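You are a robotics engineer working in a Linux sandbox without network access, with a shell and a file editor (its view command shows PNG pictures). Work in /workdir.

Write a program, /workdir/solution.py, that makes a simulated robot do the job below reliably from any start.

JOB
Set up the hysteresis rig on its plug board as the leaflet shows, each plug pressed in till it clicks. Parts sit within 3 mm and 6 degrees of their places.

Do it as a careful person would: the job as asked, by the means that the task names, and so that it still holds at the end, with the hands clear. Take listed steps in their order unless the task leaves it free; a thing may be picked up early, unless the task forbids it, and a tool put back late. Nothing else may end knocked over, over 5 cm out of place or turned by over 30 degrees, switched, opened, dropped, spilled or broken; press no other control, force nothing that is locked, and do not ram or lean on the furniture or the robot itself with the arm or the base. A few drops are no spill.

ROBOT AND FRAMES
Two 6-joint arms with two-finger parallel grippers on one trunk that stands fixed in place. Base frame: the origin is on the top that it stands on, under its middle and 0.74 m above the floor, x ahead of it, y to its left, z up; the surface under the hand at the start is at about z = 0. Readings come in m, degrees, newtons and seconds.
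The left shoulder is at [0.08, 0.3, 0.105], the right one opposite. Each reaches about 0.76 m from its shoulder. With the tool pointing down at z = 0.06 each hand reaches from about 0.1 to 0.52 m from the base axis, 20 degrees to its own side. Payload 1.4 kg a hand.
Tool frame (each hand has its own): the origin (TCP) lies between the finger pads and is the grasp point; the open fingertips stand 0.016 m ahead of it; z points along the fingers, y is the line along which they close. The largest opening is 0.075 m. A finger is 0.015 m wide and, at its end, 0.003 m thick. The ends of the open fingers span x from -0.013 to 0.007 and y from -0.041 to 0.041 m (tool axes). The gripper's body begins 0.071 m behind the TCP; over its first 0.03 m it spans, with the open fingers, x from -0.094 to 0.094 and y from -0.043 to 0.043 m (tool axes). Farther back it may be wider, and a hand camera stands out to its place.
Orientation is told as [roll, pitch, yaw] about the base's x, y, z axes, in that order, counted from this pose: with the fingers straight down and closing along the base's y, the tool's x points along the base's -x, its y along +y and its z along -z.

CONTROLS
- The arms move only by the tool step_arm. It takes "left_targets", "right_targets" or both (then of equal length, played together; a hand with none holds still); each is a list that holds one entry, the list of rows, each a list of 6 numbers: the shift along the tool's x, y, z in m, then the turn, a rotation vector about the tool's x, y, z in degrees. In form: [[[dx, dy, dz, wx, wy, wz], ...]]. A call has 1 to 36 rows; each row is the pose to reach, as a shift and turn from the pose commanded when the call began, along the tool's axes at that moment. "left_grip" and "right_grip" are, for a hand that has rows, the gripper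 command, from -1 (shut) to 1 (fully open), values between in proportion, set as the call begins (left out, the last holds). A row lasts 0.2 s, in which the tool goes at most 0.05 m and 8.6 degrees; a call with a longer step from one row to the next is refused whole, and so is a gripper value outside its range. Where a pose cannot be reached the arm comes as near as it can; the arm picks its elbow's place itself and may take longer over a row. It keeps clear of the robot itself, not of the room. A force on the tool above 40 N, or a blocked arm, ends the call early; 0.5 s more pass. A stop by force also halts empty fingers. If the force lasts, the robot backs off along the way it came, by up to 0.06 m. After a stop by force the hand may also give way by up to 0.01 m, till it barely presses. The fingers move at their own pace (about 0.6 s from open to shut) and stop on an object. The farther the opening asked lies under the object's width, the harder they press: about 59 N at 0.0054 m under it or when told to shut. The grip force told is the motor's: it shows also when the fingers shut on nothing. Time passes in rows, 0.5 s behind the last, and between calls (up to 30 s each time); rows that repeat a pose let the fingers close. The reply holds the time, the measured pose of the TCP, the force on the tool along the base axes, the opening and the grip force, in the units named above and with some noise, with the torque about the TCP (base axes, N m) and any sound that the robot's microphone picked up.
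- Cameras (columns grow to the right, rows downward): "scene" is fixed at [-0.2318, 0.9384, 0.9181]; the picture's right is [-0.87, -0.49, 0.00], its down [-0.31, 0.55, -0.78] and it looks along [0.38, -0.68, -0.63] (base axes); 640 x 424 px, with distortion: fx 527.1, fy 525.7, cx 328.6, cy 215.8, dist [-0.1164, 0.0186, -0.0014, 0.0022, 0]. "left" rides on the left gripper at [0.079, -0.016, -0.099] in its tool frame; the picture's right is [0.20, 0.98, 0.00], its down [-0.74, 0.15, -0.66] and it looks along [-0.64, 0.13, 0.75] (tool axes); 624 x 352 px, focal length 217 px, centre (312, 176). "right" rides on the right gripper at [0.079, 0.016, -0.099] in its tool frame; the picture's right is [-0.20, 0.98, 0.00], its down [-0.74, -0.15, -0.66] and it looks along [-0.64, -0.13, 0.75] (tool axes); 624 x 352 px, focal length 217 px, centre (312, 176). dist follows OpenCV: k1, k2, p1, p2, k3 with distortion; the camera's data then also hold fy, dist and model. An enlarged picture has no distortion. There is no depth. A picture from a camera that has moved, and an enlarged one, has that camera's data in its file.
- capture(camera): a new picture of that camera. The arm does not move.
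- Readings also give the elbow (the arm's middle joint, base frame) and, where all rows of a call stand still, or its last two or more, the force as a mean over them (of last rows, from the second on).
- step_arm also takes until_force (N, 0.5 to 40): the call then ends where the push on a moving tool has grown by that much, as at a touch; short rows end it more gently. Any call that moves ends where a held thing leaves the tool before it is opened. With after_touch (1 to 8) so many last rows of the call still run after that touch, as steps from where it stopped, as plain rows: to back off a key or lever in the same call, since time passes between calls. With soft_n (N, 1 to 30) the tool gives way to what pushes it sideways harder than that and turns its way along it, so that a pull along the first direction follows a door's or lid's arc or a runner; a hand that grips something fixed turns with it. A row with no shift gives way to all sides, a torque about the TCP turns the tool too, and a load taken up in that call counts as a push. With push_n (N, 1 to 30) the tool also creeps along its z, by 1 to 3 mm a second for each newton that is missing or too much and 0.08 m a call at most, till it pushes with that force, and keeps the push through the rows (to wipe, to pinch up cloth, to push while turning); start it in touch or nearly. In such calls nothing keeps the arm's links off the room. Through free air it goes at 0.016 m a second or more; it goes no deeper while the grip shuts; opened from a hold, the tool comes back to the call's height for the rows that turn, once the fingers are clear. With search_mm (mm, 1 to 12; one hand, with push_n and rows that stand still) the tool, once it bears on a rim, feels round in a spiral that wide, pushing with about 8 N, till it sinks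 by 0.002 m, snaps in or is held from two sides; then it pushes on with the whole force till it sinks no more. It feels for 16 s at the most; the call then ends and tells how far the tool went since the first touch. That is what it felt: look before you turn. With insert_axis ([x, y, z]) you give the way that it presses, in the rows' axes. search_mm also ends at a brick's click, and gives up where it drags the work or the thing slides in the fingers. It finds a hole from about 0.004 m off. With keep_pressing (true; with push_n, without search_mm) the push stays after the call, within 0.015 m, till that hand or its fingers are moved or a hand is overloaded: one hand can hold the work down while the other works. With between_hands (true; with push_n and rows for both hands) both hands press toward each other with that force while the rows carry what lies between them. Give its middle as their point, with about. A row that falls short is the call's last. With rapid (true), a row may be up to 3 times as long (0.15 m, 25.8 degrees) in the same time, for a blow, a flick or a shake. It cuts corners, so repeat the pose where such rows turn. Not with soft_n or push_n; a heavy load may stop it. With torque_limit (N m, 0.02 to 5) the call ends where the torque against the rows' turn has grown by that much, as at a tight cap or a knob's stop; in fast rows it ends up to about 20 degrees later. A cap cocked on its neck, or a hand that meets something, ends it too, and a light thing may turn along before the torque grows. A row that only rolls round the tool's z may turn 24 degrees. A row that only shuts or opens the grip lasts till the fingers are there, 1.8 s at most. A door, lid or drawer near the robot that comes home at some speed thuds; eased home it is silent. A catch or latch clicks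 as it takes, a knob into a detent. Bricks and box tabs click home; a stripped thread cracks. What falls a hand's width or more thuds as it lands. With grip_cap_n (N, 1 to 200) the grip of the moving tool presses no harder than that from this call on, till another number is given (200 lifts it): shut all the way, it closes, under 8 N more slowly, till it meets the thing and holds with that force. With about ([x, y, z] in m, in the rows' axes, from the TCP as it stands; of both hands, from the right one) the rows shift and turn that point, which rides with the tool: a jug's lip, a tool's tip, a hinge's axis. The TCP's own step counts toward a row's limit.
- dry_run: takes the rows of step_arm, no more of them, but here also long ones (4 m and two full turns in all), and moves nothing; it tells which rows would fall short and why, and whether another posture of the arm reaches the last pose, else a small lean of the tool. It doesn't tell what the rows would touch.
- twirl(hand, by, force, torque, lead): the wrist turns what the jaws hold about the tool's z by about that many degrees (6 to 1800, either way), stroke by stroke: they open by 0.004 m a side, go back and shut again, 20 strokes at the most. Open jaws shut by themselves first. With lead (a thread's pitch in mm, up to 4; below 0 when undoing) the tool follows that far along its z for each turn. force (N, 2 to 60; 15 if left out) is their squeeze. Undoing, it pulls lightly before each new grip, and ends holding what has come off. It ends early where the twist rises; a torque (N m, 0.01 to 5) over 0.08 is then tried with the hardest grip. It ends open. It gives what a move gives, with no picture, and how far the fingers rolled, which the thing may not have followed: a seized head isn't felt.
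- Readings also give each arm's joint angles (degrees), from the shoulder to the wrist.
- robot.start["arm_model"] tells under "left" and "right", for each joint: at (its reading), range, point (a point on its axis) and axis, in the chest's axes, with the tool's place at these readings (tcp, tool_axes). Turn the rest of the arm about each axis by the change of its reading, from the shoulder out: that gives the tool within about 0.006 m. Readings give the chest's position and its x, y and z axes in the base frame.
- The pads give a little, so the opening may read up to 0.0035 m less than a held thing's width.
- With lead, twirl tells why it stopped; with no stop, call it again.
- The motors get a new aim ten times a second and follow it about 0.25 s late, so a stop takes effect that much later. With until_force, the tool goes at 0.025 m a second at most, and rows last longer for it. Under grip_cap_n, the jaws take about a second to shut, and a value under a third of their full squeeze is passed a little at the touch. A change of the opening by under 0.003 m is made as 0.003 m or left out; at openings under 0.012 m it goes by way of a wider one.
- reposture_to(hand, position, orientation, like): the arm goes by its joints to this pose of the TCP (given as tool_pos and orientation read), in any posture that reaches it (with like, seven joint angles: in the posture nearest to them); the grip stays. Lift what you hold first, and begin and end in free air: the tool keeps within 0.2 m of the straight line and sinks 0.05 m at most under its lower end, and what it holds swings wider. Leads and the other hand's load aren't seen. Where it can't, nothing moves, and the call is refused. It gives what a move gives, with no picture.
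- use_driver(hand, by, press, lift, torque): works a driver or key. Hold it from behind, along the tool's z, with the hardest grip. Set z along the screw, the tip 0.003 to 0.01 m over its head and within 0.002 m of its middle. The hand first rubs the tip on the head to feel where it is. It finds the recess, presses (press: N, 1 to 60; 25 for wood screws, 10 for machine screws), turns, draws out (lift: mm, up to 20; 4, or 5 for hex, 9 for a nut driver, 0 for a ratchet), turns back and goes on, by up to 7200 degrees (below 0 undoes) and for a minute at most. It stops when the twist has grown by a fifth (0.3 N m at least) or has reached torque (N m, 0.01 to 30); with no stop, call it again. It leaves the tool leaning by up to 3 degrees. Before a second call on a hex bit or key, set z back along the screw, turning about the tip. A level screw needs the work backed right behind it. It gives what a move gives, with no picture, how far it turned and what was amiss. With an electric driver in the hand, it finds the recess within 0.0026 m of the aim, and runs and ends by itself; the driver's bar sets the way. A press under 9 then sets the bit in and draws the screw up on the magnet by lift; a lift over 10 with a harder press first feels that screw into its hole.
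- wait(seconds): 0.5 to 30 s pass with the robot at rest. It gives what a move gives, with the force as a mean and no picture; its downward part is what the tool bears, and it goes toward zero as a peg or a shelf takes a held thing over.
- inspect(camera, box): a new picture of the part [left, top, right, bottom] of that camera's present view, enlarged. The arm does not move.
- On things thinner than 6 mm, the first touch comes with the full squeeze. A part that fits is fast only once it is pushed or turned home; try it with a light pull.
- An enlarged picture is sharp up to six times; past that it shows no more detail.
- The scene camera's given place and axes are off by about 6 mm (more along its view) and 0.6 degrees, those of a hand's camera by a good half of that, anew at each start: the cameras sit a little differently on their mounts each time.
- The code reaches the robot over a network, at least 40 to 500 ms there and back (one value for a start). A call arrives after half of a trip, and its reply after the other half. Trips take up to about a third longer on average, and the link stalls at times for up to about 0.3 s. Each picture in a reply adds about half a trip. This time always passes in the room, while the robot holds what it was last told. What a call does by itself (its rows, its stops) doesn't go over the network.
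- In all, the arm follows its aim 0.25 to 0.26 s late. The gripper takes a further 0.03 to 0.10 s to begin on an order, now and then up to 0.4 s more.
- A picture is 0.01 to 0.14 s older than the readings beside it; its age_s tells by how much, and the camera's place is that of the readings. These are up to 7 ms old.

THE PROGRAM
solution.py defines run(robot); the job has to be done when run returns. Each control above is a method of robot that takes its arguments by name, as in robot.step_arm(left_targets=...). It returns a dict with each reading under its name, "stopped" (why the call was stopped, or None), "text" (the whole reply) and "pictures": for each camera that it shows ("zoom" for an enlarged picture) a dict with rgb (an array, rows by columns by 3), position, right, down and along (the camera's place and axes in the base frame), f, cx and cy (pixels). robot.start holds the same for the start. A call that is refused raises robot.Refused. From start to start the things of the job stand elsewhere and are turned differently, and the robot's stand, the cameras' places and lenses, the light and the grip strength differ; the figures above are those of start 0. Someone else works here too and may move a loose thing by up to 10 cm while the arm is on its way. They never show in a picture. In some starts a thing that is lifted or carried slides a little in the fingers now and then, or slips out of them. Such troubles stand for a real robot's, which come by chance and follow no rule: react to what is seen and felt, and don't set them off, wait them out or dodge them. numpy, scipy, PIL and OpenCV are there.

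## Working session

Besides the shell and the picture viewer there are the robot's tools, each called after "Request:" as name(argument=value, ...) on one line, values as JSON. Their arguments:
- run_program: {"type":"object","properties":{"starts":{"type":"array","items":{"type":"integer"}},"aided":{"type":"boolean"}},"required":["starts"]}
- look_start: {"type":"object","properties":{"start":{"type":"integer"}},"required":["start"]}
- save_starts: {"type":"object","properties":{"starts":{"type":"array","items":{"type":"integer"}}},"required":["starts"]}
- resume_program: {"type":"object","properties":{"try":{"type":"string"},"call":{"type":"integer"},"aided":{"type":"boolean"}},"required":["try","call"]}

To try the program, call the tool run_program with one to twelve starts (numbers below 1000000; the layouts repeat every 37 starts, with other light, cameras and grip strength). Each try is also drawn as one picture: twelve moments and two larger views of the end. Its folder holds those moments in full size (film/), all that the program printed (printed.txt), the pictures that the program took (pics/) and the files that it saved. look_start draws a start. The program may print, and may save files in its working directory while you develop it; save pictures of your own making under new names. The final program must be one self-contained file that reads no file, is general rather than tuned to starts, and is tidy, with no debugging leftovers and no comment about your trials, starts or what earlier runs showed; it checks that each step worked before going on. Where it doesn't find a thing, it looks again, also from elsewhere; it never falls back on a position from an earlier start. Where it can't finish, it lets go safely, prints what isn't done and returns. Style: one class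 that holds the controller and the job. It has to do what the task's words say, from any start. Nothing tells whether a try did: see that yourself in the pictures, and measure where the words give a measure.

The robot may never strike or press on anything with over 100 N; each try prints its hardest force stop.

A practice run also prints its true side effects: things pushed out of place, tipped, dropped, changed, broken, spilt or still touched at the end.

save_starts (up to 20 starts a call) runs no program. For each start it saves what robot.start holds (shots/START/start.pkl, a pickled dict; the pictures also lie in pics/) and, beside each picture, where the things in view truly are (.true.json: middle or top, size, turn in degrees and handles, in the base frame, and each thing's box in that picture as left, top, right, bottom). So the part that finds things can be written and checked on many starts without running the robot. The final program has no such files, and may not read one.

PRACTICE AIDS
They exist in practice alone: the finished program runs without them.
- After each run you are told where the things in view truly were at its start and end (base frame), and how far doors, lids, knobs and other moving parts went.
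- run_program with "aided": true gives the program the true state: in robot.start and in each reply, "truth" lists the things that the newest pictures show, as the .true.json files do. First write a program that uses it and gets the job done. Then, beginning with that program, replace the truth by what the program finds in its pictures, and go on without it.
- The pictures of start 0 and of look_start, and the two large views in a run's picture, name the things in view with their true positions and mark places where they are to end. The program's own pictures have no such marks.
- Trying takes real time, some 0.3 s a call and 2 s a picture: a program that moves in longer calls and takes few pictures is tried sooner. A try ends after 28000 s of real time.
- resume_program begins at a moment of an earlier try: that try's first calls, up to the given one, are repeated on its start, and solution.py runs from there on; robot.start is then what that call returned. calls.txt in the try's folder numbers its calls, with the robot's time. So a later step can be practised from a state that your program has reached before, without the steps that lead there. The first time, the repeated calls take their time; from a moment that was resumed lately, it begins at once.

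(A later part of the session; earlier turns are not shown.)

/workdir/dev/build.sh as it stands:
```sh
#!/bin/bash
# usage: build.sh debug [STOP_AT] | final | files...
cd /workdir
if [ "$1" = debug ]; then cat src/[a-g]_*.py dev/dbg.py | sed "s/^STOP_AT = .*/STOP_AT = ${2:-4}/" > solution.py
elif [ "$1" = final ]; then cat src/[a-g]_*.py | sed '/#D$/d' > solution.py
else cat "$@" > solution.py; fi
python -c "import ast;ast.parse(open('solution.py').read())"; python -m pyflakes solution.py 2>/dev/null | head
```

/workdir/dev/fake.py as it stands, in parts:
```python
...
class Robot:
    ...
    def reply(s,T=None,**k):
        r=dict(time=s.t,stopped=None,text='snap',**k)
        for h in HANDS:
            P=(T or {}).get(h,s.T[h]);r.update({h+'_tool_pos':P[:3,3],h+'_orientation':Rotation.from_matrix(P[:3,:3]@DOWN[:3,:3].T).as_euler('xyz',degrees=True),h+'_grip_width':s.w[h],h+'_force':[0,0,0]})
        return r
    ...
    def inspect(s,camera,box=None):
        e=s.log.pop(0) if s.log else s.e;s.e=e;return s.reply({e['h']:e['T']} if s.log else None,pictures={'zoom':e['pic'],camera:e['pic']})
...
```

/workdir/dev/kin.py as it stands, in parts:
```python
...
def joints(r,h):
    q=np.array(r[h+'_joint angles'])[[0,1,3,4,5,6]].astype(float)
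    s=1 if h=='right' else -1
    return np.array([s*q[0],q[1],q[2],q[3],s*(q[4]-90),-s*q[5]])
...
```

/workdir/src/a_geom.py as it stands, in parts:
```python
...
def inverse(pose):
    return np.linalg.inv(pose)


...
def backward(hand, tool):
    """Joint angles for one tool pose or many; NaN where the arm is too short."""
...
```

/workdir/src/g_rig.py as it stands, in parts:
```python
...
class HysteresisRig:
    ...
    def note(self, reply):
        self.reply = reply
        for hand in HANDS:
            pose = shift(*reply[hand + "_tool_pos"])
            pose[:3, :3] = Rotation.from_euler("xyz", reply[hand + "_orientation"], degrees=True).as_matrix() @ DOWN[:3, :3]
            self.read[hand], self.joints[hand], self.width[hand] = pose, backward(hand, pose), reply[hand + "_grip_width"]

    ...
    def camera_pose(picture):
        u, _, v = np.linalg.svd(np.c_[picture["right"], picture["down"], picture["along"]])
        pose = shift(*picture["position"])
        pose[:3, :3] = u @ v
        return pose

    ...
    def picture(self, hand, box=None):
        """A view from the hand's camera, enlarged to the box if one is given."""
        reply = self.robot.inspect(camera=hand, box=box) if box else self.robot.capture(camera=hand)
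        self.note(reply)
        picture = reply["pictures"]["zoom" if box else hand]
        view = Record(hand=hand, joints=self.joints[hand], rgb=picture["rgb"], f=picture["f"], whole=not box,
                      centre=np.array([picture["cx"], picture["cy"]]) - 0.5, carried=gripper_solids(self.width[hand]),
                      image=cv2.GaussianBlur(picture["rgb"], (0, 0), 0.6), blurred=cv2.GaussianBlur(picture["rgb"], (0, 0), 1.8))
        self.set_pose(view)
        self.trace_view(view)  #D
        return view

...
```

```bash
cd /workdir && sed -n 420,700p src/g_rig.py; cat dev/dbg.py
```

```text
        roomy, tight = (self.place_costs([plan.maps[0] - sunk, *plan.maps[1:]], held.hand, held.part.kind, grasp, plan.places, gap)[:, 0]
                        for gap, sunk in zip(FINGER_GAPS[1:], (0, 1.5 * MM)))
        totals = np.minimum(roomy, tight + 0.7) + plan.arrived
        return totals.min(), plan.places[totals.argmin()]

    def best_plan(self, goals):
        """A plan for one of these goals; those farthest from the plug block's arm come first."""
        for goal in sorted(goals, key=lambda goal: -np.linalg.norm((self.slabs["board"] @ goal.pose)[:3, 3] - arm_root("right"))):
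            parts = [self.held.part] if self.held else [part for part in self.parts if all(part is not other.part for other in self.goals())]
            parts = [part for part in parts if part.kind == goal.kind]
            best = Record(cost=np.inf)
            for count, good_enough in ((0, 5), (400, 10), (1600, np.inf)):
                best = min([best] + [self.plan(part, goal, count) for part in parts], key=lambda plan: plan.cost)
                if best.cost < good_enough:
                    self.stations = [(goal.kind, place.pose) for place, cost in zip(best.places, best.arrived) if not place.on and cost < best.cost][-200:]
                    return best
        raise RuntimeError("no way to bring the " + " or the ".join(sorted({NAMES[goal.kind] for goal in goals})))

    def finger_gap(self, heights, hand, tool, width):
        """The widest gap beside a part that the fingers have room for."""
        return next((gap for gap in FINGER_GAPS if headroom(heights, carry(tool, gripper_points(hand, width + 2 * gap))) > 0), FINGER_GAPS[-1])

    # ------------------------------------------------------------ handling

    def pick(self, plan):
        """Takes the part up; returns False if it lies so differently that a new plan is needed."""
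        hand, part, grasp = plan.hand, plan.part, plan.grasp
        planned = part.pose @ grasp
        gap = self.finger_gap(plan.maps[1], hand, planned, plan.width)
        gap = max(gap, min(self.finger_gap(plan.maps[0], hand, planned, plan.width), FINGER_GAPS[1]))
        self.trace("pick", part.kind, hand=hand, cost=plan.cost, tool=planned, width=plan.width, gap=gap, on=part.on)  #D
        self.shunned.append((hand, planned))
        self.travel(hand, joints_for(self.arms[hand], planned @ shift(z=-BACK_OFF)), plan.width + 2 * gap)
        tool = self.sight(hand, part) @ grasp
        distance, angle = apart(planned, tool)
        if distance > 8 * MM or angle > 12:
            self.shunned.pop()
            return False
        self.way_out[hand] = tool @ shift(z=-BACK_OFF)
        self.line(hand, tool @ shift(z=-0.026))
        tool = self.sight(hand, part) @ grasp
        self.line(hand, tool @ shift(z=-0.022))
        self.line(hand, tool, 0.008, touching=True)
        if np.linalg.norm(self.read[hand][:3, 3] - self.aim[hand][:3, 3]) > 3.5 * MM:
            raise RuntimeError(f"the fingers do not get round the {NAMES[part.kind]}")
        self.set_fingers(hand, 0)
        if abs(self.width[hand] + MM - plan.width) > 3.5 * MM:
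            self.set_fingers(hand, min(plan.width, self.width[hand] + 0.02) + 2 * gap)
            raise RuntimeError(f"the fingers do not shut squarely on the {NAMES[part.kind]}")
        self.held = Record(hand=hand, part=part, grasp=grasp, width=plan.width, origin=part.pose, troubles=0)
        self.way_out[hand] = shift(z=ENTRY[part.kind] + 0.018 if part.on else 0.03) @ tool
        part.on = None
        self.leave(hand)
        self.look_at_held()
        self.shunned.pop()
        return True

    def bring(self, pose, pace=0.02, **options):
        """Moves the held part straight to a pose."""
        self.line(self.held.hand, pose @ self.held.grasp, pace, **options)

    def release(self, pose, heights):
        """Lets the part go where it is and draws the hand back."""
        held = self.held
        tool = pose @ held.grasp
        self.set_fingers(held.hand, held.width + 2 * self.finger_gap(heights, held.hand, self.tool(held.hand), held.width))
        self.held, self.way_out[held.hand] = None, tool @ shift(z=-BACK_OFF)
        self.leave(held.hand)

    def set_down(self, place, heights):
        """Sets the held part down on flat ground."""
        hand, part, pose = self.held.hand, self.held.part, place.pose
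        self.travel(hand, joints_for(self.arms[hand], shift(z=0.03) @ pose @ self.held.grasp))
        self.look_at_held()
        self.way_out[hand] = shift(z=0.03) @ pose @ self.held.grasp
        self.bring(shift(z=6 * MM) @ pose)
        for depth in (1.5 * MM, 3.5 * MM):
            self.bring(shift(z=-depth) @ pose, 0.004, touching=True)
            if self.lag(hand) > MM:
                break
        if self.lag(hand) > 6.5 * MM:
            raise RuntimeError(f"something is in the way of the {NAMES[part.kind]}")
        pose = shift(z=self.lag(hand) - depth) @ pose
        self.bring(pose, touching=True)
        part.pose = place.pose
        self.release(pose, heights)

    def sight_target(self, place, seat):
        """Where the hand sees the held part's seat; the part is measured in the same view."""
        hand, kind = self.held.hand, self.held.part.kind
        point = (self.slabs[place.on] @ seat @ shift(z=ENTRY[kind] / 2))[:3, 3]
        view = self.look(hand, point, 0.11 if kind in SOCKETS else 0.16)
        self.sight_held(view)
        slab = self.sight_slab(view, place.on)
        if kind in SOCKETS or kind == "core":
            return slab @ seat
        core = next(part for part in self.parts if part.kind == "core")
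        change = slab @ inverse(self.slabs["board"])
        obstacles = placed(solids_of(self.slabs, self.standing(core)), change) + self.load_solids(hand)
        found = refit(view, SHAPES["core"], slab @ CORE_SEAT, slab @ CORE_SEAT, (0.6, 0.6, 0.2), (0.5, 0.15, 0.6), obstacles, self.rng)
        self.trace_fit(view, "core", slab @ CORE_SEAT, found, obstacles)  #D
        return (found.pose @ inverse(CORE_SEAT) if found.score > 0.4 else slab) @ seat

    def line_up(self, place, seat):
        """Hovers with the part just over its seat till two looks agree; returns the seat as the hand sees it."""
        hand, hover = self.held.hand, shift(z=ENTRY[self.held.part.kind] + 4 * MM)
        target = self.sight_target(place, seat)
        for _ in range(4):
            before = target @ self.held.grasp
            self.ease_to(hand, target @ hover @ self.held.grasp)
            target = self.sight_target(place, seat)
            distance, angle = apart(before, target @ self.held.grasp)
            self.trace("line up", distance=distance / MM, angle=angle)  #D
            if distance < 1.2 * MM and angle < 1.5:
                break
        self.ease_to(hand, target @ hover @ self.held.grasp)
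        return target

    def feel_in(self, target):
        """Lowers the part into its seat all but the last bit, circling where it is held up; returns where it went in."""
        hand, kind = self.held.hand, self.held.part.kind
        left = 3 * MM if kind in SOCKETS else 2 * MM
        height, radii = max(ENTRY[kind] - 6 * MM, left), [1.5 * MM, 2.5 * MM, 3.5 * MM]
        self.bring(target @ shift(z=height), 0.004, touching=True)
        while True:
            self.trace("feel", height=height / MM, lag=self.lag(hand) / MM)  #D
            if self.lag(hand) < 1.8 * MM:
                if height <= left:
                    return target
                aside = (self.read[hand] - self.aim[hand])[:2, 3]
                target, height = shift(*0.6 * aside) @ target, max(height - 9 * MM, left)
                self.bring(target @ shift(z=height), 0.005, touching=True)
            elif radii:
                radius = radii.pop(0)
                ring = [shift(radius * np.cos(a), radius * np.sin(a), height) @ turn(2, 0.6 * radius / MM * np.sin(2 * a + 1))
                        for a in np.arange(11) * np.pi / 5] + [shift(z=height)] * 2
                self.play(hand, joints_for(self.arms[hand], target @ np.array(ring) @ self.held.grasp), touching=True)
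            else:
                return None

    def press(self, target):
        """Presses a plug home, harder and harder, till it clicks."""
        hand = self.held.hand
        for depth in (4, 9, 13, 17, 20, 23, 26):
            if self.clicked or self.reply[hand + "_force"][2] > 33:
                break
            self.bring(target @ shift(z=-depth * MM), 0.003, touching=True)
        self.trace("press", depth=depth, clicked=self.clicked, force=self.reply[hand + "_force"], lag=self.lag(hand) / MM)  #D

    def insert(self, place, heights):
        """Puts the held part into a socket, into the cradle or onto the core."""
        hand, part = self.held.hand, self.held.part
        seat, above = inverse(self.slabs[place.on]) @ place.pose, shift(z=ENTRY[part.kind] + 0.018)
        self.shunned.append((hand, place.pose @ self.held.grasp))
        self.travel(hand, joints_for(self.arms[hand], place.pose @ above @ self.held.grasp))
        self.way_out[hand], self.clicked = place.pose @ above @ self.held.grasp, False
        for _ in range(4):
            hovering = self.line_up(place, seat)
            target = self.feel_in(hovering)
            if target is not None:
                break
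            self.bring(hovering @ above @ shift(z=-8 * MM))
        else:
            raise RuntimeError(f"the {NAMES[part.kind]} does not go in")
        if part.kind not in SOCKETS or place.on == "block":
            self.bring(target @ shift(z=-1.5 * MM), 0.003, touching=True)
        elif place.goal:
            self.press(target)
            self.bring(target, 0.008, touching=True)
        part.pose, part.on = self.slabs[place.on] @ seat, place.on
        self.release(target, heights)
        self.sight(hand, part)
        miss = inverse(self.slabs[place.on] @ seat) @ part.pose
        distance, angle = apart(np.eye(4), miss)
        self.trace("placed", part.kind, on=place.on, goal=place.goal is not None, clicked=self.clicked, miss=twist_of(miss) / (MM, MM, MM, DEG, DEG, DEG))  #D
        if place.goal and (self.clicked or (miss[2, 3] < 0.8 * MM if part.kind in SOCKETS else distance < 2.5 * MM and angle < 5)):
            place.goal.part = part
        if place.goal is None or place.goal.part:
            self.shunned.pop()

    def transfer(self, goals):
        """Brings a part to one of these goals, or one station nearer to it."""
        if self.held and (self.held.troubles > 1 or all(goal.kind != self.held.part.kind for goal in goals)):
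            self.put_away()
            raise RuntimeError("a part had to be put aside")
        plan = self.best_plan(goals)
        if not self.held and not self.pick(plan):
            return
        cost, place = self.best_place(plan)
        if cost > plan.cost:
            plan = self.best_plan([plan.goal])
            cost, place = self.best_place(plan)
        self.trace("place", plan.part.kind, cost=cost, on=place.on, goal=place.goal is not None, pose=place.pose, tool=place.pose @ self.held.grasp)  #D
        (self.insert if place.on else self.set_down)(place, plan.maps[1])

    def put_away(self):
        """Sets the held part down on free ground by feel, however it lies in the fingers."""
        hand, part = self.held.hand, self.held.part
        heights, maps = self.maps(part)
        places = self.places_for(part, None, heights, 1500)
        cost, place = self.best_place(Record(places=places, arrived=np.zeros(len(places)), maps=maps))
        pose = place.pose if cost < np.inf else self.held.origin
        self.travel(hand, joints_for(self.arms[hand], shift(z=0.03) @ pose @ self.held.grasp))
        for height in np.arange(0.021, -0.01, -0.003):
            self.bring(shift(z=height) @ pose, touching=True)
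            if self.lag(hand) > 2 * MM:
                break
        part.pose = pose
        self.release(shift(z=height + self.lag(hand)) @ pose, maps[0])

    # ------------------------------------------------------------ the job

    def recover(self):
        """Gets both hands out of where they are, and notes whether the part is still held."""
        if self.held:
            self.held.troubles += 1
            self.set_fingers(self.held.hand, 0)
            if self.width[self.held.hand] < 0.006:
                self.parts = self.standing()
                self.held = None
        for hand in HANDS:
            self.leave(hand)

    def work(self):
        troubles, surveyed = 0, False
        for _ in range(MOST_TRANSFERS):
            try:
                if not surveyed:
                    self.recover()
                    self.survey()
                    surveyed = True
                step = next((step for step in self.steps if not all(goal.part for goal in step)), None)
                if step:
                    self.transfer([goal for goal in step if not goal.part])
                    continue
                self.check_goals(self.look_around((self.slabs["board"] @ shift(z=0.05))[:3, 3], 3, 0.3))
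                if all(goal.part for goal in self.goals()):
                    break
                raise RuntimeError("a part has left its place")
            except (RuntimeError, self.robot.Refused) as trouble:
                print("Looking again:", trouble)
                self.trace("TROUBLE", str(trouble))  #D
                troubles, surveyed = troubles + 1, False
                if troubles >= MOST_TROUBLES:
                    break
        self.finish()

    def finish(self):
        """Lets go of what is held, takes the hands clear and tells what is not done."""
        for action in (self.recover, lambda: self.held and self.put_away(), *(lambda hand=hand: self.park(hand) for hand in HANDS)):
            try:
                action()
            except (RuntimeError, self.robot.Refused) as trouble:
                print("While taking the hands clear:", trouble)
        undone = [NAMES[goal.kind] for goal in self.goals() if not goal.part]
        print("Not in place: " + ", ".join(undone) if undone else "The hysteresis rig is set up.")


def run(robot):
    HysteresisRig(robot).work()


import pickle, time, traceback
np.set_printoptions(suppress=True, linewidth=200, precision=1)
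def dd(A, B): return np.r_[(B[:3,3]-A[:3,3])*1000, Rotation.from_matrix(B[:3,:3]@A[:3,:3].T).as_rotvec()/DEG]
def fmt(v):
    if isinstance(v, np.ndarray) and v.shape == (4, 4): return f"{(v[:3,3]*1000).round().astype(int)} z{v[:3,2]} x{v[:3,0]}"
    if isinstance(v, (float, np.floating)): return f"{v:.3g}"
    if isinstance(v, list): return str(np.array(v))
    return str(v)
class Debug(HysteresisRig):
    def __init__(self, robot):
        self.out = open('trace.txt', 'w'); self.views = []; self.states = []
        super().__init__(robot)
    def trace(self, *tags, **values):
        print(f"{self.reply['time']:.0f}", *tags, *(f"{k}={fmt(v)}" for k, v in values.items()), file=self.out, flush=True)
        if tags[0] in ('pick', 'place', 'TROUBLE'): self.snapshot(tags[0])
        if tags[0] == 'TROUBLE' and (STOP_AT and sum(s['tag'] == 'TROUBLE' for s in self.states) >= STOP_AT): raise KeyboardInterrupt
    def snapshot(self, tag):
        self.states.append(dict(tag=tag, time=self.reply['time'], views=len(self.views), errors=self.errors, slabs=dict(self.slabs), mounts=self.mounts, cast=self.cast, joints=dict(self.joints), width=dict(self.width),
            parts=[dict(kind=p.kind, pose=p.pose, on=p.on, merit=p.merit, goal=next((i for i, g in enumerate(self.goals()) if g.part is p), None), held=bool(self.held and self.held.part is p)) for p in self.parts],
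            held=self.held and {k: v for k, v in vars(self.held).items() if k != 'part'}, cloth=cv2.imencode('.png', (self.cloth*1000).astype('u1'))[1], shunned=list(self.shunned)))
    def trace_move(self, hand, rows, touching, options):
        r = self.reply; extra = ' | '.join(l for l in r['text'].split('\n') if l and not l.startswith(('left_', 'right_', 'chest', 'time')))
        self.trace('  move', hand[0], rows, 'T'*touching, dd(self.aim[hand], self.read[hand]), 'F', np.array(r[hand+'_force']), f"w{self.width[hand]*1000:.1f}", r['stopped'] or '', extra[:200])
    def trace_view(self, view):
        view.index = len(self.views)
        self.views.append(dict(hand=view.hand, joints=view.joints, f=view.f, centre=view.centre, pose=view.pose, whole=view.whole, width=self.width[view.hand], tool=self.tool(view.hand), fits=[], time=self.reply['time'], state=len(self.states)))
    def trace_fit(self, view, kind, pose, found, obstacles, tag=''):
        self.views[view.index]['fits'].append(dict(kind=kind, before=pose, pose=found.pose, score=found.score, tag=tag, obstacles=[s.corners.astype('f4') for s in obstacles]))
        m = shift(*SHAPES[kind].middle) if kind in NAMES else inverse(pose) @ shift(*self.tool(view.hand)[:2, 3], pose[2, 3])
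        self.trace(' fit', view.index, tag, kind, f"{found.score:.2f} n{found.count:.0f} c{colour_share([view], SHAPES[kind], found.pose, obstacles)[0]:.2f}", dd(pose @ m, found.pose @ m))
    def trace_parts(self):
        self.trace('parts', *(f"{p.kind}{'^'*bool(p.on)}:{p.merit:.2f}{(middle_of(p)*1000).round().astype(int)}" for p in self.parts)); self.snapshot('parts')
STOP_AT = 4
def run(robot):
    rig = Debug(robot)
    try: rig.work()
    except KeyboardInterrupt: print('stopped for debugging')
    except Exception: traceback.print_exc(limit=-4); print(traceback.format_exc(), file=rig.out)
    finally:
        rig.snapshot('end'); rig.out.close(); pickle.dump(dict(views=rig.views, states=rig.states), open('log.pkl', 'wb'))
        print('done', sum(bool(g.part) for g in rig.goals()), 'cpu', round(time.process_time()))
```

```bash
cd /workdir && cat src/f_plan.py
```

```text
# ---------------------------------------------------------------- free room

MAP_LOW, MAP_CELL, MAP_SIZE = np.array([-0.3, -1.0]), MM, (1200, 2000)


def surface(solids, spacing):
    """Points on the surfaces of convex solids, about so far apart."""
    points = []
    for solid in solids:
        for triangle in solid.corners[ConvexHull(solid.corners).simplices]:
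            count = int(np.linalg.norm(triangle - np.roll(triangle, 1, 0), axis=1).max() / spacing * 2) + 1
            points += [np.array([i, j, count - i - j]) @ triangle / count for i in range(count + 1) for j in range(count + 1 - i)]
    points = np.array(points)
    kept = list(np.unique(np.concatenate([s.corners for s in solids]).round(5), axis=0))
    distance = np.linalg.norm(points[:, None] - kept, axis=2).min(1)
    while distance.max() > spacing * 0.75:
        kept.append(points[distance.argmax()])
        distance = np.minimum(distance, np.linalg.norm(points - kept[-1], axis=1))
    return np.array(kept)


FINGER_POINTS = np.r_[surface(FINGERS[1][:1], 8 * MM), surface(FINGERS[1][1:], 20 * MM)]
BODY_POINTS = {hand: np.r_[surface(PALM[:1], 30 * MM), surface(PALM[1:], 45 * MM), surface(CAMERA[hand] + STALK[hand], 22 * MM)]
               for hand in HANDS}
LINK_SOLIDS = {1: cuboid(-38, 38, -42, 42, -40, 300), 2: cuboid(-85, 32, -36, 36, -30, 280), 3: cuboid(-97, 35, -36, 36, 10, 105)}
LINK_POINTS = {link: surface([solid], 60 * MM) for link, solid in LINK_SOLIDS.items()}
FIXTURES = [cuboid(-120, 45, -50, 50, 0, 400)] + [cuboid(20, 100, 300 * s - 102, 300 * s + 102, 0, 20) for s in (-1, 1)] + [
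    cuboid(15, 110, 300 * s - 50, 300 * s + 50, 0, 150) for s in (-1, 1)]


def gripper_points(hand, width):
    finger = FINGER_POINTS + (0, width / 2, 0)
    return np.r_[finger, finger * (1, -1, 1), BODY_POINTS[hand]]


def arm_solids(arm, joints, width):
    links = true_links(arm, joints)
    return (sum((placed([solid], links[link]) for link, solid in LINK_SOLIDS.items()), [])
            + placed(gripper_solids(width) + CAMERA[arm.hand] + STALK[arm.hand], links[-1]))


def height_map(solids):
    """The height of the tallest solid over each cell of the table."""
    heights = np.zeros(MAP_SIZE, np.float32)
    for solid in sorted(solids, key=lambda solid: solid.corners[:, 2].max()):
        cells = ((solid.corners[:, :2] - MAP_LOW) / MAP_CELL * 16)[:, ::-1].round().astype(np.int32)
        cv2.fillConvexPoly(heights, cv2.convexHull(cells), float(solid.corners[:, 2].max()), shift=4)
    return heights


def widened(heights, margin):
    size = 2 * round(margin / MAP_CELL) + 1
    return cv2.dilate(heights, np.ones((size, size), np.uint8)) + margin


def headroom(heights, points):
    """How far the points lie above the map, at the least, for each set of points."""
    cells = np.clip((points[..., :2] - MAP_LOW) / MAP_CELL + 0.5, 0, np.array(MAP_SIZE) - 1).astype(np.int32)
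    return (points[..., 2] - heights[cells[..., 0], cells[..., 1]]).min(-1)


def leaflet_solids(pose):
    """The leaning leaflet as a flight of steps, with the room behind it."""
    return placed([cuboid(-215, 215, y, y + 10.2, -6, 1) for y in np.arange(-153, 153, 10.2)] + [cuboid(-215, 215, 150, 153, -130, 0)], pose)


def cloth_heights(colours, solids):
    """Mounds over the large coloured patches that no known thing explains."""
    cells = FLOOR_PLAN.size // 2
    share = colours.shares[:cells, [LABEL[name] for name in ("blue", "yellow", "red", "green")]].max(1)
    covered = ((share > 0.6) & (clearance(colours.points[:cells], solids) > 0.012)).reshape(FLOOR_PLAN.shape[:2]).astype(np.uint8)
    covered = cv2.morphologyEx(cv2.morphologyEx(covered, cv2.MORPH_CLOSE, np.ones((3, 3))), cv2.MORPH_OPEN, np.ones((7, 7)))
    inside = cv2.distanceTransform(covered, cv2.DIST_L2, 3) * CELL
    corner = (FLOOR_PLAN[0, 0] - MAP_LOW) / MAP_CELL
    scale = np.array([[CELL / MAP_CELL, 0, corner[1]], [0, CELL / MAP_CELL, corner[0]]])
    return cv2.warpAffine(np.minimum(1.5 * inside, 0.1), scale, MAP_SIZE[::-1])


def arm_is_clear(heights, arm, joints, tool_points):
    """For each row of joint angles: is the arm, with these points of the tool's frame, above the map and off itself?"""
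    links = true_links(arm, joints)
    points = carry(links[-1], tool_points)
    upper_arm = abs(carry(inverse(links[1]), points[:, ::3]) - (0, 0, 0.13)) < (0.043, 0.045, 0.17)
    return ((headroom(heights, points) > 0) & (headroom(heights, carry(links[3], LINK_POINTS[3])) > 0)
            & (headroom(heights, carry(links[2], LINK_POINTS[2])) > 0) & ~upper_arm.all(2).any(1))


def route(near_map, far_map, arm, start, goal, tool_points, rng):
    """Joint waypoints to the goal that keep well above the map, and just above it close to both ends; or None."""
    ends = true_tool(arm, np.array([start, goal]))

    def free(a, b):
        joints = np.linspace(a, b, int(abs(b - a).max()) + 3)[1:]
        probes = carry(true_tool(arm, joints), tool_points[::40])
        close = np.linalg.norm(probes[:, None] - carry(ends, tool_points[::40]), axis=3).max(2).min(1) < 0.055
        return all(arm_is_clear(heights, arm, joints[rows], tool_points).all()
                   for heights, rows in ((near_map, close), (far_map, ~close)) if rows.any())

    def length(*joints):
        return sum(np.linalg.norm((b - a) * (1, 1.5, 1, 0.6, 0.5, 0.3)) for a, b in zip(joints, joints[1:]))

    if free(start, goal):
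        return [goal]
    exits = joints_for(arm, np.concatenate([np.r_[shift(z=rise) @ ends, ends @ shift(z=-rise)] for rise in (0.03, 0.05, 0.08)]))
    for spread in (2, 7, 20):
        vias = start + rng.uniform(-0.3, 1.3, (70, 1)).clip(0, 1) * (goal - start) + rng.normal(0, spread, (70, 6))
        vias[:, 1:3] -= rng.uniform(0, 15 + spread, (70, 1)) * (1, 0.3)
        vias = np.r_[exits, vias.clip(JOINT_LOW + 4, JOINT_HIGH - 4)]
        vias = vias[joint_room(vias) > 3]
        vias = vias[arm_is_clear(far_map, arm, vias, tool_points)]
        firsts, lasts = [via for via in vias if free(start, via)], [via for via in vias if free(via, goal)]
        for a, b in sorted(itertools.product(firsts, lasts), key=lambda pair: length(start, *pair, goal))[:150]:
            if free(a, b):
                return [a, b, goal]
    return None


def viewpoints(far_map, arm, mount, point, solids, tool_points, rng):
    """Joint angles at which the hand's camera has a near and free view of the point, with the camera's places."""
    count = 1500
    aimed = turn(2, rng.uniform(0, 360, count)) @ turn(0, rng.uniform(125, 175, count)) @ turn(2, rng.uniform(0, 360, count))
    eyes = point - aimed[:, :3, 2] * rng.uniform(0.15, 0.26, (count, 1))
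    cameras = aimed @ turn(0, -20)
    cameras[:, :3, 3] = eyes
    joints = joints_for(arm, cameras @ inverse(mount))
    keep = (joint_room(joints) > 5) & ~hidden(point, eyes, [s for s in solids if clearance(point[None], [s])[0] > 0])
    keep[keep] = arm_is_clear(far_map, arm, joints[keep], tool_points)
    return joints[keep], eyes[keep]


# ---------------------------------------------------------------- grasps and transfers

FINGER_GAPS = (7 * MM, 4.5 * MM, 2.5 * MM)
BACK_OFF = 0.045
ENTRY = {"core": 12 * MM, "yoke": 7 * MM, **dict.fromkeys(COILS, 50 * MM), **dict.fromkeys(SOCKETS, 14 * MM)}
# A grip is the axis along which the fingers close, the point that they close on, the width, the room that the open
# fingers have to leave, and the spots of the pad (x, z, cost) that may lie on that point.
PLUG_PADS = [(0, 6.5, 0), (0, 10, 0.15), (0, 13.5, 0.45)]
GRIPS = {"link": [(0, (0, 0, 14.5), 18, 3, PLUG_PADS), (1, (0, 0, 14.5), 36, 3, PLUG_PADS)]
         + [(2, (x, 0, 14), 28, 0.4, [(0, 16, 1), (7, 16, 1.3), (-5, 16, 1.3)]) for x in (-2.8, 2.8)],
         "red": [(axis, (0, 0, 8), 43, 3, [(0, 4, 0), (0, 10, 0.3)]) for axis in (0, 1)],
         "core": [(axis, (0, 0, z), 20, 3, [(0, 9, cost), (0, 13, cost + 0.3)]) for axis, z, cost in ((1, 13, 0), (2, 10, 0.5))]
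         + [(axis, (x, 0, 53), 20, 3, [(0, 5, 0.6), (0, 9, 0.7), (0, 13, 0.9)]) for axis in (0, 1) for x in (-34, 34)],
         "yoke": [(axis, (0, 0, z), 20, 3, [(0, 6, cost), (0, 10, cost + 0.2)]) for axis, z, cost in ((1, 11, 0), (2, 10, 0.5))]}


def grasps_of(kind):
    """The tool's poses in the part's frame in which the hand fits round it, with their widths and costs."""
    shape, rows = SHAPES[kind], []
    for axis, point, width, room, pads in GRIPS[kind]:
        closing = (turn(2, -90), np.eye(4), turn(0, 90))[axis]
        opening = width * MM + 2 * FINGER_GAPS[1]
        points, solids = np.concatenate([gripper_points(hand, opening) for hand in HANDS]), gripper_solids(opening)
        for (x, z, cost), angle, flip in itertools.product(pads, np.arange(0, 360, 7.5), (0, 180)):
            tool = shift(*np.array(point) * MM) @ closing @ turn(1, angle) @ turn(2, flip) @ shift(-x * MM, 0, -z * MM)
            if min(clearance(carry(tool, points), shape.solids).min(), clearance(carry(inverse(tool), shape.skin), solids).min()) > room * MM:
                rows.append((tool, width * MM, cost))
    return Record(**dict(zip(("tool", "width", "cost"), map(np.array, zip(*rows)))))


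GRASPS = {kind: grasps_of(kind) for kind in GRIPS}
GRASPS.update(dict.fromkeys(SOCKETS, GRASPS["link"]), blue=GRASPS["red"])


def handling_costs(maps, arm, grasps, poses, lifts, gap=FINGER_GAPS[1]):
    """What it costs to take up or set down a part in each pose with each grasp; infinite where it cannot be done."""
    costs = np.full((len(poses), len(grasps.tool)), np.inf)
    downward = -poses[:, 2, :3] @ grasps.tool[:, :3, 2].T
    for width in np.unique(grasps.width):
        i, j = np.nonzero((downward > 0.5) & (grasps.width == width))
        tools = poses[i] @ grasps.tool[j]
        points = gripper_points(arm.hand, width + 2 * gap)
        keep = headroom(maps[0], carry(tools, points[::9])) > 0
        keep[keep] = joint_room(backward(arm.hand, inverse(arm.stand) @ tools[keep]) - arm.offset) > 3
        i, j, tools = i[keep], j[keep], tools[keep]
        lifted = tools.copy()
        lifted[:, 2, 3] += lifts[i]
        joints = joints_for(arm, np.array([tools, lifted, tools @ shift(z=-BACK_OFF)]))
        room = joint_room(joints).min(0)
        keep = (room > 3) & (abs(joints - joints[0]).max((0, 2)) < 45)
        for stage in (0, 2):
            keep[keep] = arm_is_clear(maps[0], arm, joints[stage, keep], points)
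        i, j, tools, room = i[keep], j[keep], tools[keep], room[keep]
        cramped = sum(headroom(heights, carry(tools, points)) < 0 for heights in maps[1:])
        costs[i, j] = 1 + grasps.cost[j] + (1 - downward[i, j]) + 0.06 * np.maximum(12 - room, 0) + 0.35 * cramped
    return costs


def camera_dip(poses, grasps):
    """The sine of the angle at which the hand's camera looks down on a part in each pose, for each grasp."""
    return -poses[:, 2, :3] @ (grasps.tool[:, :3, :3] @ (-0.58, 0, 0.81)).T


def resting_places(kind, heights, centre, count, rng):
    """Poses in which the part can be set down on flat, free ground: near the centre or between the arms."""
    shape = SHAPES[kind]
    rests = UPRIGHTS[[2, 3, 2, 3, 4, 5] if kind in SOCKETS else [0, 0, 4, 5] if kind == "core" else [0]]
    trials = 8 * count
    spots = np.where(rng.random((trials, 1)) < 0.5, rng.normal(centre[:2], 0.13, (trials, 2)), rng.normal((0.28, 0), 0.1, (trials, 2)))
    poses = turn(2, rng.uniform(0, 360, trials)) @ rests[rng.integers(0, len(rests), trials)] @ shift(*-shape.middle)
    poses[:, :2, 3] += spots
    around = carry(poses, shape.middle + (shape.outline - shape.middle) + 9 * MM * np.sign(shape.outline - shape.middle))
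    cells = np.clip((around[..., :2] - MAP_LOW) / MAP_CELL, 0, np.array(MAP_SIZE) - 1).astype(int)
    ground = heights[cells[..., 0], cells[..., 1]]
    level = np.isin((ground[:, 0] / MM).round(), (0, TRAY_TOP, BOARD_TOP)) & (np.ptp(ground, axis=1) < 0.1 * MM)
    poses[:, 2, 3] += ground[:, 0] - carry(poses, shape.outline)[..., 2].min(1)
    return poses[level & (abs(spots - (0.3, 0)) < (0.17, 0.5)).all(1)][:count]


def costs_to_go(costs, places):
    """The least cost of the transfers to a goal: once a part has come to each place, and once it is held in each grasp."""
    extra = np.array([place.extra for place in places])
    arrived = np.where([place.goal is not None for place in places], 0, np.inf)
    for _ in range(4):
        arrived = np.minimum(arrived, extra + (costs + (costs + arrived[:, None]).min(0)).min(1))
    return arrived, (costs + arrived[:, None]).min(0)
```

Request:
run_program(starts=[1,2])

```text
start 1: the program crashed; ended at 8 s after 4 calls; force stops 0; side effects: none; picture: runs/014_start1/film.png
truly, at the start (base frame, m): plug board middle [0.38, -0.094, 0.019], turned -86.0 degrees; ferrite core middle [0.446, 0.119, 0.043], turned 159.0 degrees; red coil middle [0.363, 0.267, 0.028], turned 80.0 degrees; blue coil middle [0.285, 0.288, 0.025], turned 87.0 degrees; ferrite yoke middle [0.245, 0.182, 0.019], turned 134.0 degrees; fuse plug middle [0.355, -0.442, 0.027], turned -90.0 degrees; yellow resistor plug middle [0.289, -0.39, 0.027], turned -90.0 degrees; orange resistor plug middle [0.352, -0.284, 0.009], turned -115.0 degrees; capacitor plug middle [0.42, -0.282, 0.009], turned -103.0 degrees; link plug middle [0.289, -0.338, 0.027], turned -90.0 degrees; link plug middle [0.289, -0.442, 0.027],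 turned -90.0 degrees; link plug middle [0.264, -0.517, 0.009], turned -75.0 degrees; link plug middle [0.421, -0.39, 0.027], turned -90.0 degrees; link plug middle [0.502, -0.325, 0.009], turned 4.0 degrees; plug block middle [0.355, -0.39, 0.01], turned -90.0 degrees; coil board middle [0.355, 0.19, 0.004], turned -90.0 degrees
truly, at the end (base frame, m): plug board middle [0.38, -0.094, 0.019], turned -86.0 degrees; ferrite core middle [0.446, 0.119, 0.043], turned 159.0 degrees; red coil middle [0.363, 0.267, 0.028], turned 80.0 degrees; blue coil middle [0.285, 0.288, 0.025], turned 87.0 degrees; ferrite yoke middle [0.245, 0.182, 0.019], turned 134.0 degrees; fuse plug middle [0.355, -0.442, 0.027], turned -90.0 degrees; yellow resistor plug middle [0.289, -0.39, 0.027], turned -90.0 degrees; orange resistor plug middle [0.352, -0.284, 0.009], turned -115.0 degrees; capacitor plug middle [0.42, -0.282, 0.009], turned -103.0 degrees; link plug middle [0.289, -0.338, 0.027], turned -90.0 degrees; link plug middle [0.289, -0.442, 0.027], turned -90.0 degrees; link plug middle [0.264, -0.517, 0.009], turned -75.0 degrees; link plug middle [0.421, -0.39, 0.027], turned -90.0 degrees; link plug middle [0.502, -0.325, 0.009], turned 4.0 degrees; blue t-shirt middle [0.287, 0.473, 0.044], its own corners (two of the hem, then the upper outer ends) [[0.193, 0.464, 0.003], [0.297, 0.491, 0.002], [0.206, 0.344, 0.012], [0.218, 0.532, 0.001]], the middle of its top edge [0.397, 0.44, 0.005], 12% lying open; plug block middle [0.355, -0.39, 0.01], turned -90.0 degrees
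Traceback (most recent call last):
  File "solution.py", line 1768, in work
    self.survey()
    ~~~~~~~~~~~^^
  File "solution.py", line 1341, in survey
    views += [self.with_load(self.picture(hand, box)) for box in boxes]
                             ~~~~~~~~~~~~^^^^^^^^^^^
  File "solution.py", line 1282, in picture
    self.note(reply)
    ~~~~~~~~~^^^^^^^
  File "solution.py", line 1162, in note
    pose = shift(*reply[hand + "_tool_pos"])
                  ~~~~~^^^^^^^^^^^^^^^^^^^^
KeyError: 'left_tool_pos'
Traceback (most recent call last):
  File "solution.py", line 1840, in run
    rig.snapshot('end'); rig.out.close(); pickle.dump(dict(views=rig.views, states=rig.states), open('log.pkl', 'wb'))
    ~~~~~~~~~~~~^^^^^^^
  File "solution.py", line 1818, in snapshot
    self.states.append(dict(tag=tag, time=self.reply['time'], views=len(self.views), errors=self.errors, slabs=dict(self.slabs), mounts=self.mounts, cast=self.cast, joints=dict(self.joints), width=dict(self.width),
                                          ~~~~~~~~~~^^^^^^^^
KeyError: 'time'

start 2: the program crashed; ended at 8 s after 4 calls; force stops 0; side effects: none; picture: runs/014_start2/film.png
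truly, at the start (base frame, m): plug board middle [0.292, 0.064, 0.019], turned -92.0 degrees; ferrite core middle [0.253, 0.38, 0.043], turned 99.0 degrees; red coil middle [0.4, 0.422, 0.028], turned 142.0 degrees; blue coil middle [0.32, 0.341, 0.028], turned -61.0 degrees; ferrite yoke middle [0.188, 0.353, 0.019], turned 104.0 degrees; fuse plug middle [0.292, -0.353, 0.009], turned -56.0 degrees; yellow resistor plug middle [0.243, -0.238, 0.027], turned -89.0 degrees; orange resistor plug middle [0.374, -0.184, 0.027], turned -89.0 degrees; capacitor plug middle [0.413, -0.344, 0.009], turned 11.0 degrees; link plug middle [0.309, -0.186, 0.027], turned -89.0 degrees; link plug middle [0.185, -0.336, 0.009], turned -66.0 degrees; link plug middle [0.309, -0.237, 0.027], turned -89.0 degrees; link plug middle [0.221, -0.126, 0.009], turned -171.0 degrees; link plug middle [0.376, -0.288, 0.027], turned -89.0 degrees; plug block middle [0.309, -0.237, 0.01], turned -89.0 degrees; coil board middle [0.304, 0.354, 0.004], turned -87.0 degrees
truly, at the end (base frame, m): plug board middle [0.292, 0.064, 0.019], turned -92.0 degrees; ferrite core middle [0.253, 0.38, 0.043], turned 99.0 degrees; red coil middle [0.4, 0.422, 0.028], turned 142.0 degrees; blue coil middle [0.32, 0.341, 0.028], turned -61.0 degrees; ferrite yoke middle [0.188, 0.353, 0.019], turned 104.0 degrees; fuse plug middle [0.292, -0.353, 0.009], turned -56.0 degrees; yellow resistor plug middle [0.243, -0.238, 0.027], turned -89.0 degrees; orange resistor plug middle [0.374, -0.184, 0.027], turned -89.0 degrees; capacitor plug middle [0.413, -0.344, 0.009], turned 11.0 degrees; link plug middle [0.309, -0.186, 0.027], turned -89.0 degrees; link plug middle [0.185, -0.336, 0.009], turned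 -66.0 degrees; link plug middle [0.309, -0.237, 0.027], turned -89.0 degrees; link plug middle [0.221, -0.126, 0.009], turned -171.0 degrees; link plug middle [0.376, -0.288, 0.027], turned -89.0 degrees; yellow lens cloth middle [0.23, -0.532, 0.022], its own corners [[0.196, -0.451, 0.001], [0.187, -0.524, 0.018], [0.246, -0.665, 0.001], [0.199, -0.548, 0.028]], 18% lying open; coil board middle [0.304, 0.354, 0.004], turned -87.0 degrees
Traceback (most recent call last):
  File "solution.py", line 1768, in work
    self.survey()
    ~~~~~~~~~~~^^
  File "solution.py", line 1341, in survey
    views += [self.with_load(self.picture(hand, box)) for box in boxes]
                             ~~~~~~~~~~~~^^^^^^^^^^^
  File "solution.py", line 1282, in picture
    self.note(reply)
    ~~~~~~~~~^^^^^^^
  File "solution.py", line 1162, in note
    pose = shift(*reply[hand + "_tool_pos"])
                  ~~~~~^^^^^^^^^^^^^^^^^^^^
KeyError: 'left_tool_pos'
Traceback (most recent call last):
  File "solution.py", line 1840, in run
    rig.snapshot('end'); rig.out.close(); pickle.dump(dict(views=rig.views, states=rig.states), open('log.pkl', 'wb'))
    ~~~~~~~~~~~~^^^^^^^
  File "solution.py", line 1818, in snapshot
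    self.states.append(dict(tag=tag, time=self.reply['time'], views=len(self.views), errors=self.errors, slabs=dict(self.slabs), mounts=self.mounts, cast=self.cast, joints=dict(self.joints), width=dict(self.width),
                                          ~~~~~~~~~~^^^^^^^^
KeyError: 'time'
```

```bash
cd /workdir && cat dev/base.py | head -90; cat dev/fake.py
```

```text
import pickle, time
PARK = (-40, -15, 105, 80, 0, 0)
def mirrored(hand, joints):
    return np.array(joints, float) * (1 if hand == "right" else np.array([-1, 1, 1, 1, -1, -1]))
def camera_pose(picture):
    u, _, v = np.linalg.svd(np.c_[picture["right"], picture["down"], picture["along"]])
    pose = shift(*picture["position"]); pose[:3, :3] = u @ v
    return pose
np.set_printoptions(suppress=True,linewidth=170,precision=1)
def dd(A,B): return np.r_[(B[:3,3]-A[:3,3])*1000,Rotation.from_matrix(B[:3,:3]@A[:3,:3].T).as_rotvec()/DEG]
class Rig:
    def __init__(self, robot, state):
        self.robot = robot; self.log=[]
        self.told, self.joints, self.width = {}, {}, {}
        self.note(robot.start)
        self.mounts=state['mounts']; self.arms={h:arm_errors(state['er'],h) for h in HANDS}; self.slabs=state['slabs']; self.cast=state['cast']
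        self.parts=[Record(**t) for t in state['things']]
    def note(self, reply):
        self.reply=reply
        for hand in HANDS:
            pose = shift(*reply[hand + "_tool_pos"])
            pose[:3, :3] = Rotation.from_euler("xyz", reply[hand + "_orientation"], degrees=True).as_matrix() @ DOWN[:3, :3]
            self.told[hand], self.joints[hand], self.width[hand] = pose, backward(hand, pose), reply[hand + "_grip_width"]
    def tool(self, hand): return true_tool(self.arms[hand], hand, self.joints[hand])
    def rows(self,hand,path):
        return [(twist_of(inverse(self.told[hand]) @ p) / [1, 1, 1, DEG, DEG, DEG]).tolist() for p in forward(hand, path)]
    def follow(self, hand, path, step=.04, hold=1, grip=None, **options):
        path=np.array(path);dense=np.concatenate([np.linspace(a,b,30)[1:] for a,b in zip([self.joints[hand],*path],path)]);dense=np.r_[[self.joints[hand]],dense]
        P=forward(hand,dense);L=np.r_[0,np.cumsum([max(d/step,a/7.5) for d,a in map(apart,P,P[1:])])]
        at=np.linspace(0,L[-1],int(L[-1])+2)[1:];Q=np.stack([np.interp(at,L,c) for c in dense.T],1);Q=np.r_[Q,[Q[-1]]*hold] if hold else Q
        if grip is not None: options[hand+'_grip']=float(np.clip(grip/.0375-1,-1,1))
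        for k in range(0,len(Q),36):
            self.note(self.robot.step_arm(**{hand+'_targets':[self.rows(hand,Q[k:k+36])]},**options))
            if self.reply['stopped']: print('STOP',self.reply['stopped']);break
    def line(self,hand,pose,**k):
        T=self.tool(hand);tw=twist_of(inverse(T)@pose)
        self.follow(hand,joints_for(self.arms[hand],hand,np.array([T@pose_of(tw*f) for f in np.linspace(0,1,5)[1:]])),**k)
    def goto(self,hand,pose,**k):
        q=joints_for(self.arms[hand],hand,pose);assert joint_room(q)>0,q
        self.follow(hand,[q],**k)
    def still(self,hand,n=3,grip=None,**options):
        if grip is not None: options[hand+'_grip']=float(np.clip(grip/.0375-1,-1,1))
        self.note(self.robot.step_arm(**{hand+'_targets':[[[0]*6]*n]},**options))
    def look(self,hand,point,size):
        cam=self.tool(hand)@self.mounts[hand]@self.arms[hand].mount;p=carry(inverse(cam),point[None])[0]
        h=min(max(size*217/p[2],60),352);w=h*624/352;c=p[:2]/p[2]*217+(312,176)
        l,t=np.clip(c-(w/2,h/2),0,(624-w,352-h))
        pic=self.robot.inspect(camera=hand,box=[int(l),int(t),int(l+w),int(t+h)])['pictures']['zoom'];im=pic['rgb']
        v=Record(image=cv2.GaussianBlur(im,(0,0),.6),blurred=cv2.GaussianBlur(im,(0,0),1.8),f=pic['f'],centre=np.array([pic['cx'],pic['cy']])-.5,pose=cam,obstacles=placed(gripper_solids(self.width[hand]),self.tool(hand)),labels=labelled(im,self.cast[hand]))
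        paint(v,v.obstacles,.001);self.log.append(dict(pic=pic,pose=cam,tool=self.tool(hand),width=self.width[hand],hand=hand,fits=[]));return v
    def fit(self,v,kind,pose,prior,reaches,obst=(),tag=''):
        f=fit([v],SHAPES[kind],pose,prior,reaches,obst);self.log[-1]['fits'].append((kind,f.pose));print(tag,kind,round(f.score,2),int(f.count),dd(pose,f.pose));return f
    def say(self,tag,hand,target=None):
        r=self.reply;print(tag,round(r['time'],1),'F',np.array(r[hand+'_force']),'w',r[hand+'_grip_width'],r[hand+'_grip_force'],dd(target,self.tool(hand)) if target is not None else '')
    def extra(self):
        print('   >',' | '.join(l for l in self.reply['text'].split('\n') if not l.startswith(('left_','right_','chest','time'))))
    def save(self): pickle.dump(self.log,open('log.pkl','wb'))
# kinematic dry run: survey pictures replayed from run 010, no vision afterwards
import sys,os
os.makedirs('/tmp/fake'+sys.argv[1],exist_ok=True);os.chdir('/tmp/fake'+sys.argv[1])
exec(compile(open('/workdir/solution.py').read(),'/workdir/solution.py','exec'))
class Robot:
    class Refused(Exception): pass
    def __init__(s,n):
        d=pickle.load(open(f'/workdir/runs/010_start{n}/log.pkl','rb'));s.start=d['start'];s.log=d['log'][4:];s.t=0;s.w=dict.fromkeys(HANDS,.075);s.T={}
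        for h in HANDS:
            T=shift(*s.start[h+'_tool_pos']);T[:3,:3]=Rotation.from_euler('xyz',s.start[h+'_orientation'],degrees=True).as_matrix()@DOWN[:3,:3];s.T[h]=T
    def reply(s,T=None,**k):
        r=dict(time=s.t,stopped=None,text='snap',**k)
        for h in HANDS:
            P=(T or {}).get(h,s.T[h]);r.update({h+'_tool_pos':P[:3,3],h+'_orientation':Rotation.from_matrix(P[:3,:3]@DOWN[:3,:3].T).as_euler('xyz',degrees=True),h+'_grip_width':s.w[h],h+'_force':[0,0,0]})
        return r
    def step_arm(s,**k):
        for h in HANDS:
            if h+'_targets' in k:
                P=[s.T[h]]+[s.T[h]@pose_of(np.array(r)*[1,1,1,DEG,DEG,DEG]) for r in k[h+'_targets'][0]]
                for a,b in zip(P,P[1:]):
                    d=apart(a,b)
                    if d[0]>.05 or d[1]>8.6: raise Robot.Refused(f'step {d}')
                s.T[h]=P[-1];s.t+=.2*len(P)+.5
                if h+'_grip' in k: s.w[h]=(k[h+'_grip']+1)*.0375 or rig.lastw
        return s.reply()
    def inspect(s,camera,box=None):
        e=s.log.pop(0) if s.log else s.e;s.e=e;return s.reply({e['h']:e['T']} if s.log else None,pictures={'zoom':e['pic'],camera:e['pic']})
    capture=inspect
class Fake(Debug):
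    def sight(s,hand,part): return part.pose
    def look_at_held(s): pass
    def sight_target(s,place,seat): return s.slabs[place.on]@seat
    def check_goals(s,v): pass
    def pick(s,plan): s.lastw=plan.width-MM;return super().pick(plan)
    def look_around(s,*a): super().look_around(*a);return []
    def follow(s,hand,w,*a,**k):
        if len(w)==3: s.trace('VIA')
        super().follow(hand,w,*a,**k)
rig=Fake(Robot(int(sys.argv[1])));t0=time.time();rig.work();print(sys.argv[1],'cpu',round(time.time()-t0),'sim',rig.robot.t)
pickle.dump(rig.states,open('states.pkl','wb'))
```

```bash
cd /workdir && python - <<'E'
import re
p='src/g_rig.py';s=open(p).read()
s=s.replace('''        reply = self.robot.inspect(camera=hand, box=box) if box else self.robot.capture(camera=hand)
        self.note(reply)
        picture = reply["pictures"]["zoom" if box else hand]
''','''        reply = self.robot.inspect(camera=hand, box=box) if box else self.robot.capture(camera=hand)
        picture = reply["pictures"]["zoom" if box else hand]
        self.read[hand] = self.camera_pose(picture) @ inverse(self.mounts[hand])
        self.joints[hand] = backward(hand, self.read[hand])
''')
open(p,'w').write(s)
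E
bash dev/build.sh debug 2; cat runs/014_start1/trace.txt | head -5
```

```text
3   move l 10  [-0.2 -2.4 -0.1 -0.1  0.2 -0.1] F [2.  0.8 1.5] w18.6  left joints allow a turn about the tool's z of: [130.0, -130.0]
5   move r 10  [-2.   1.6 -1.6 -0.   0.3 -0. ] F [ 0.9 -1.4  1.5] w18.6  right joints allow a turn about the tool's z of: [130.0, -130.0]
7   move l 7  [-2.7 -0.2 -0.1 -0.   0.1  0.2] F [-1.5 -1.5 -2.2] w18.6  left joints allow a turn about the tool's z of: [120.0, -130.0]
Traceback (most recent call last):
  File "solution.py", line 1836, in run
```

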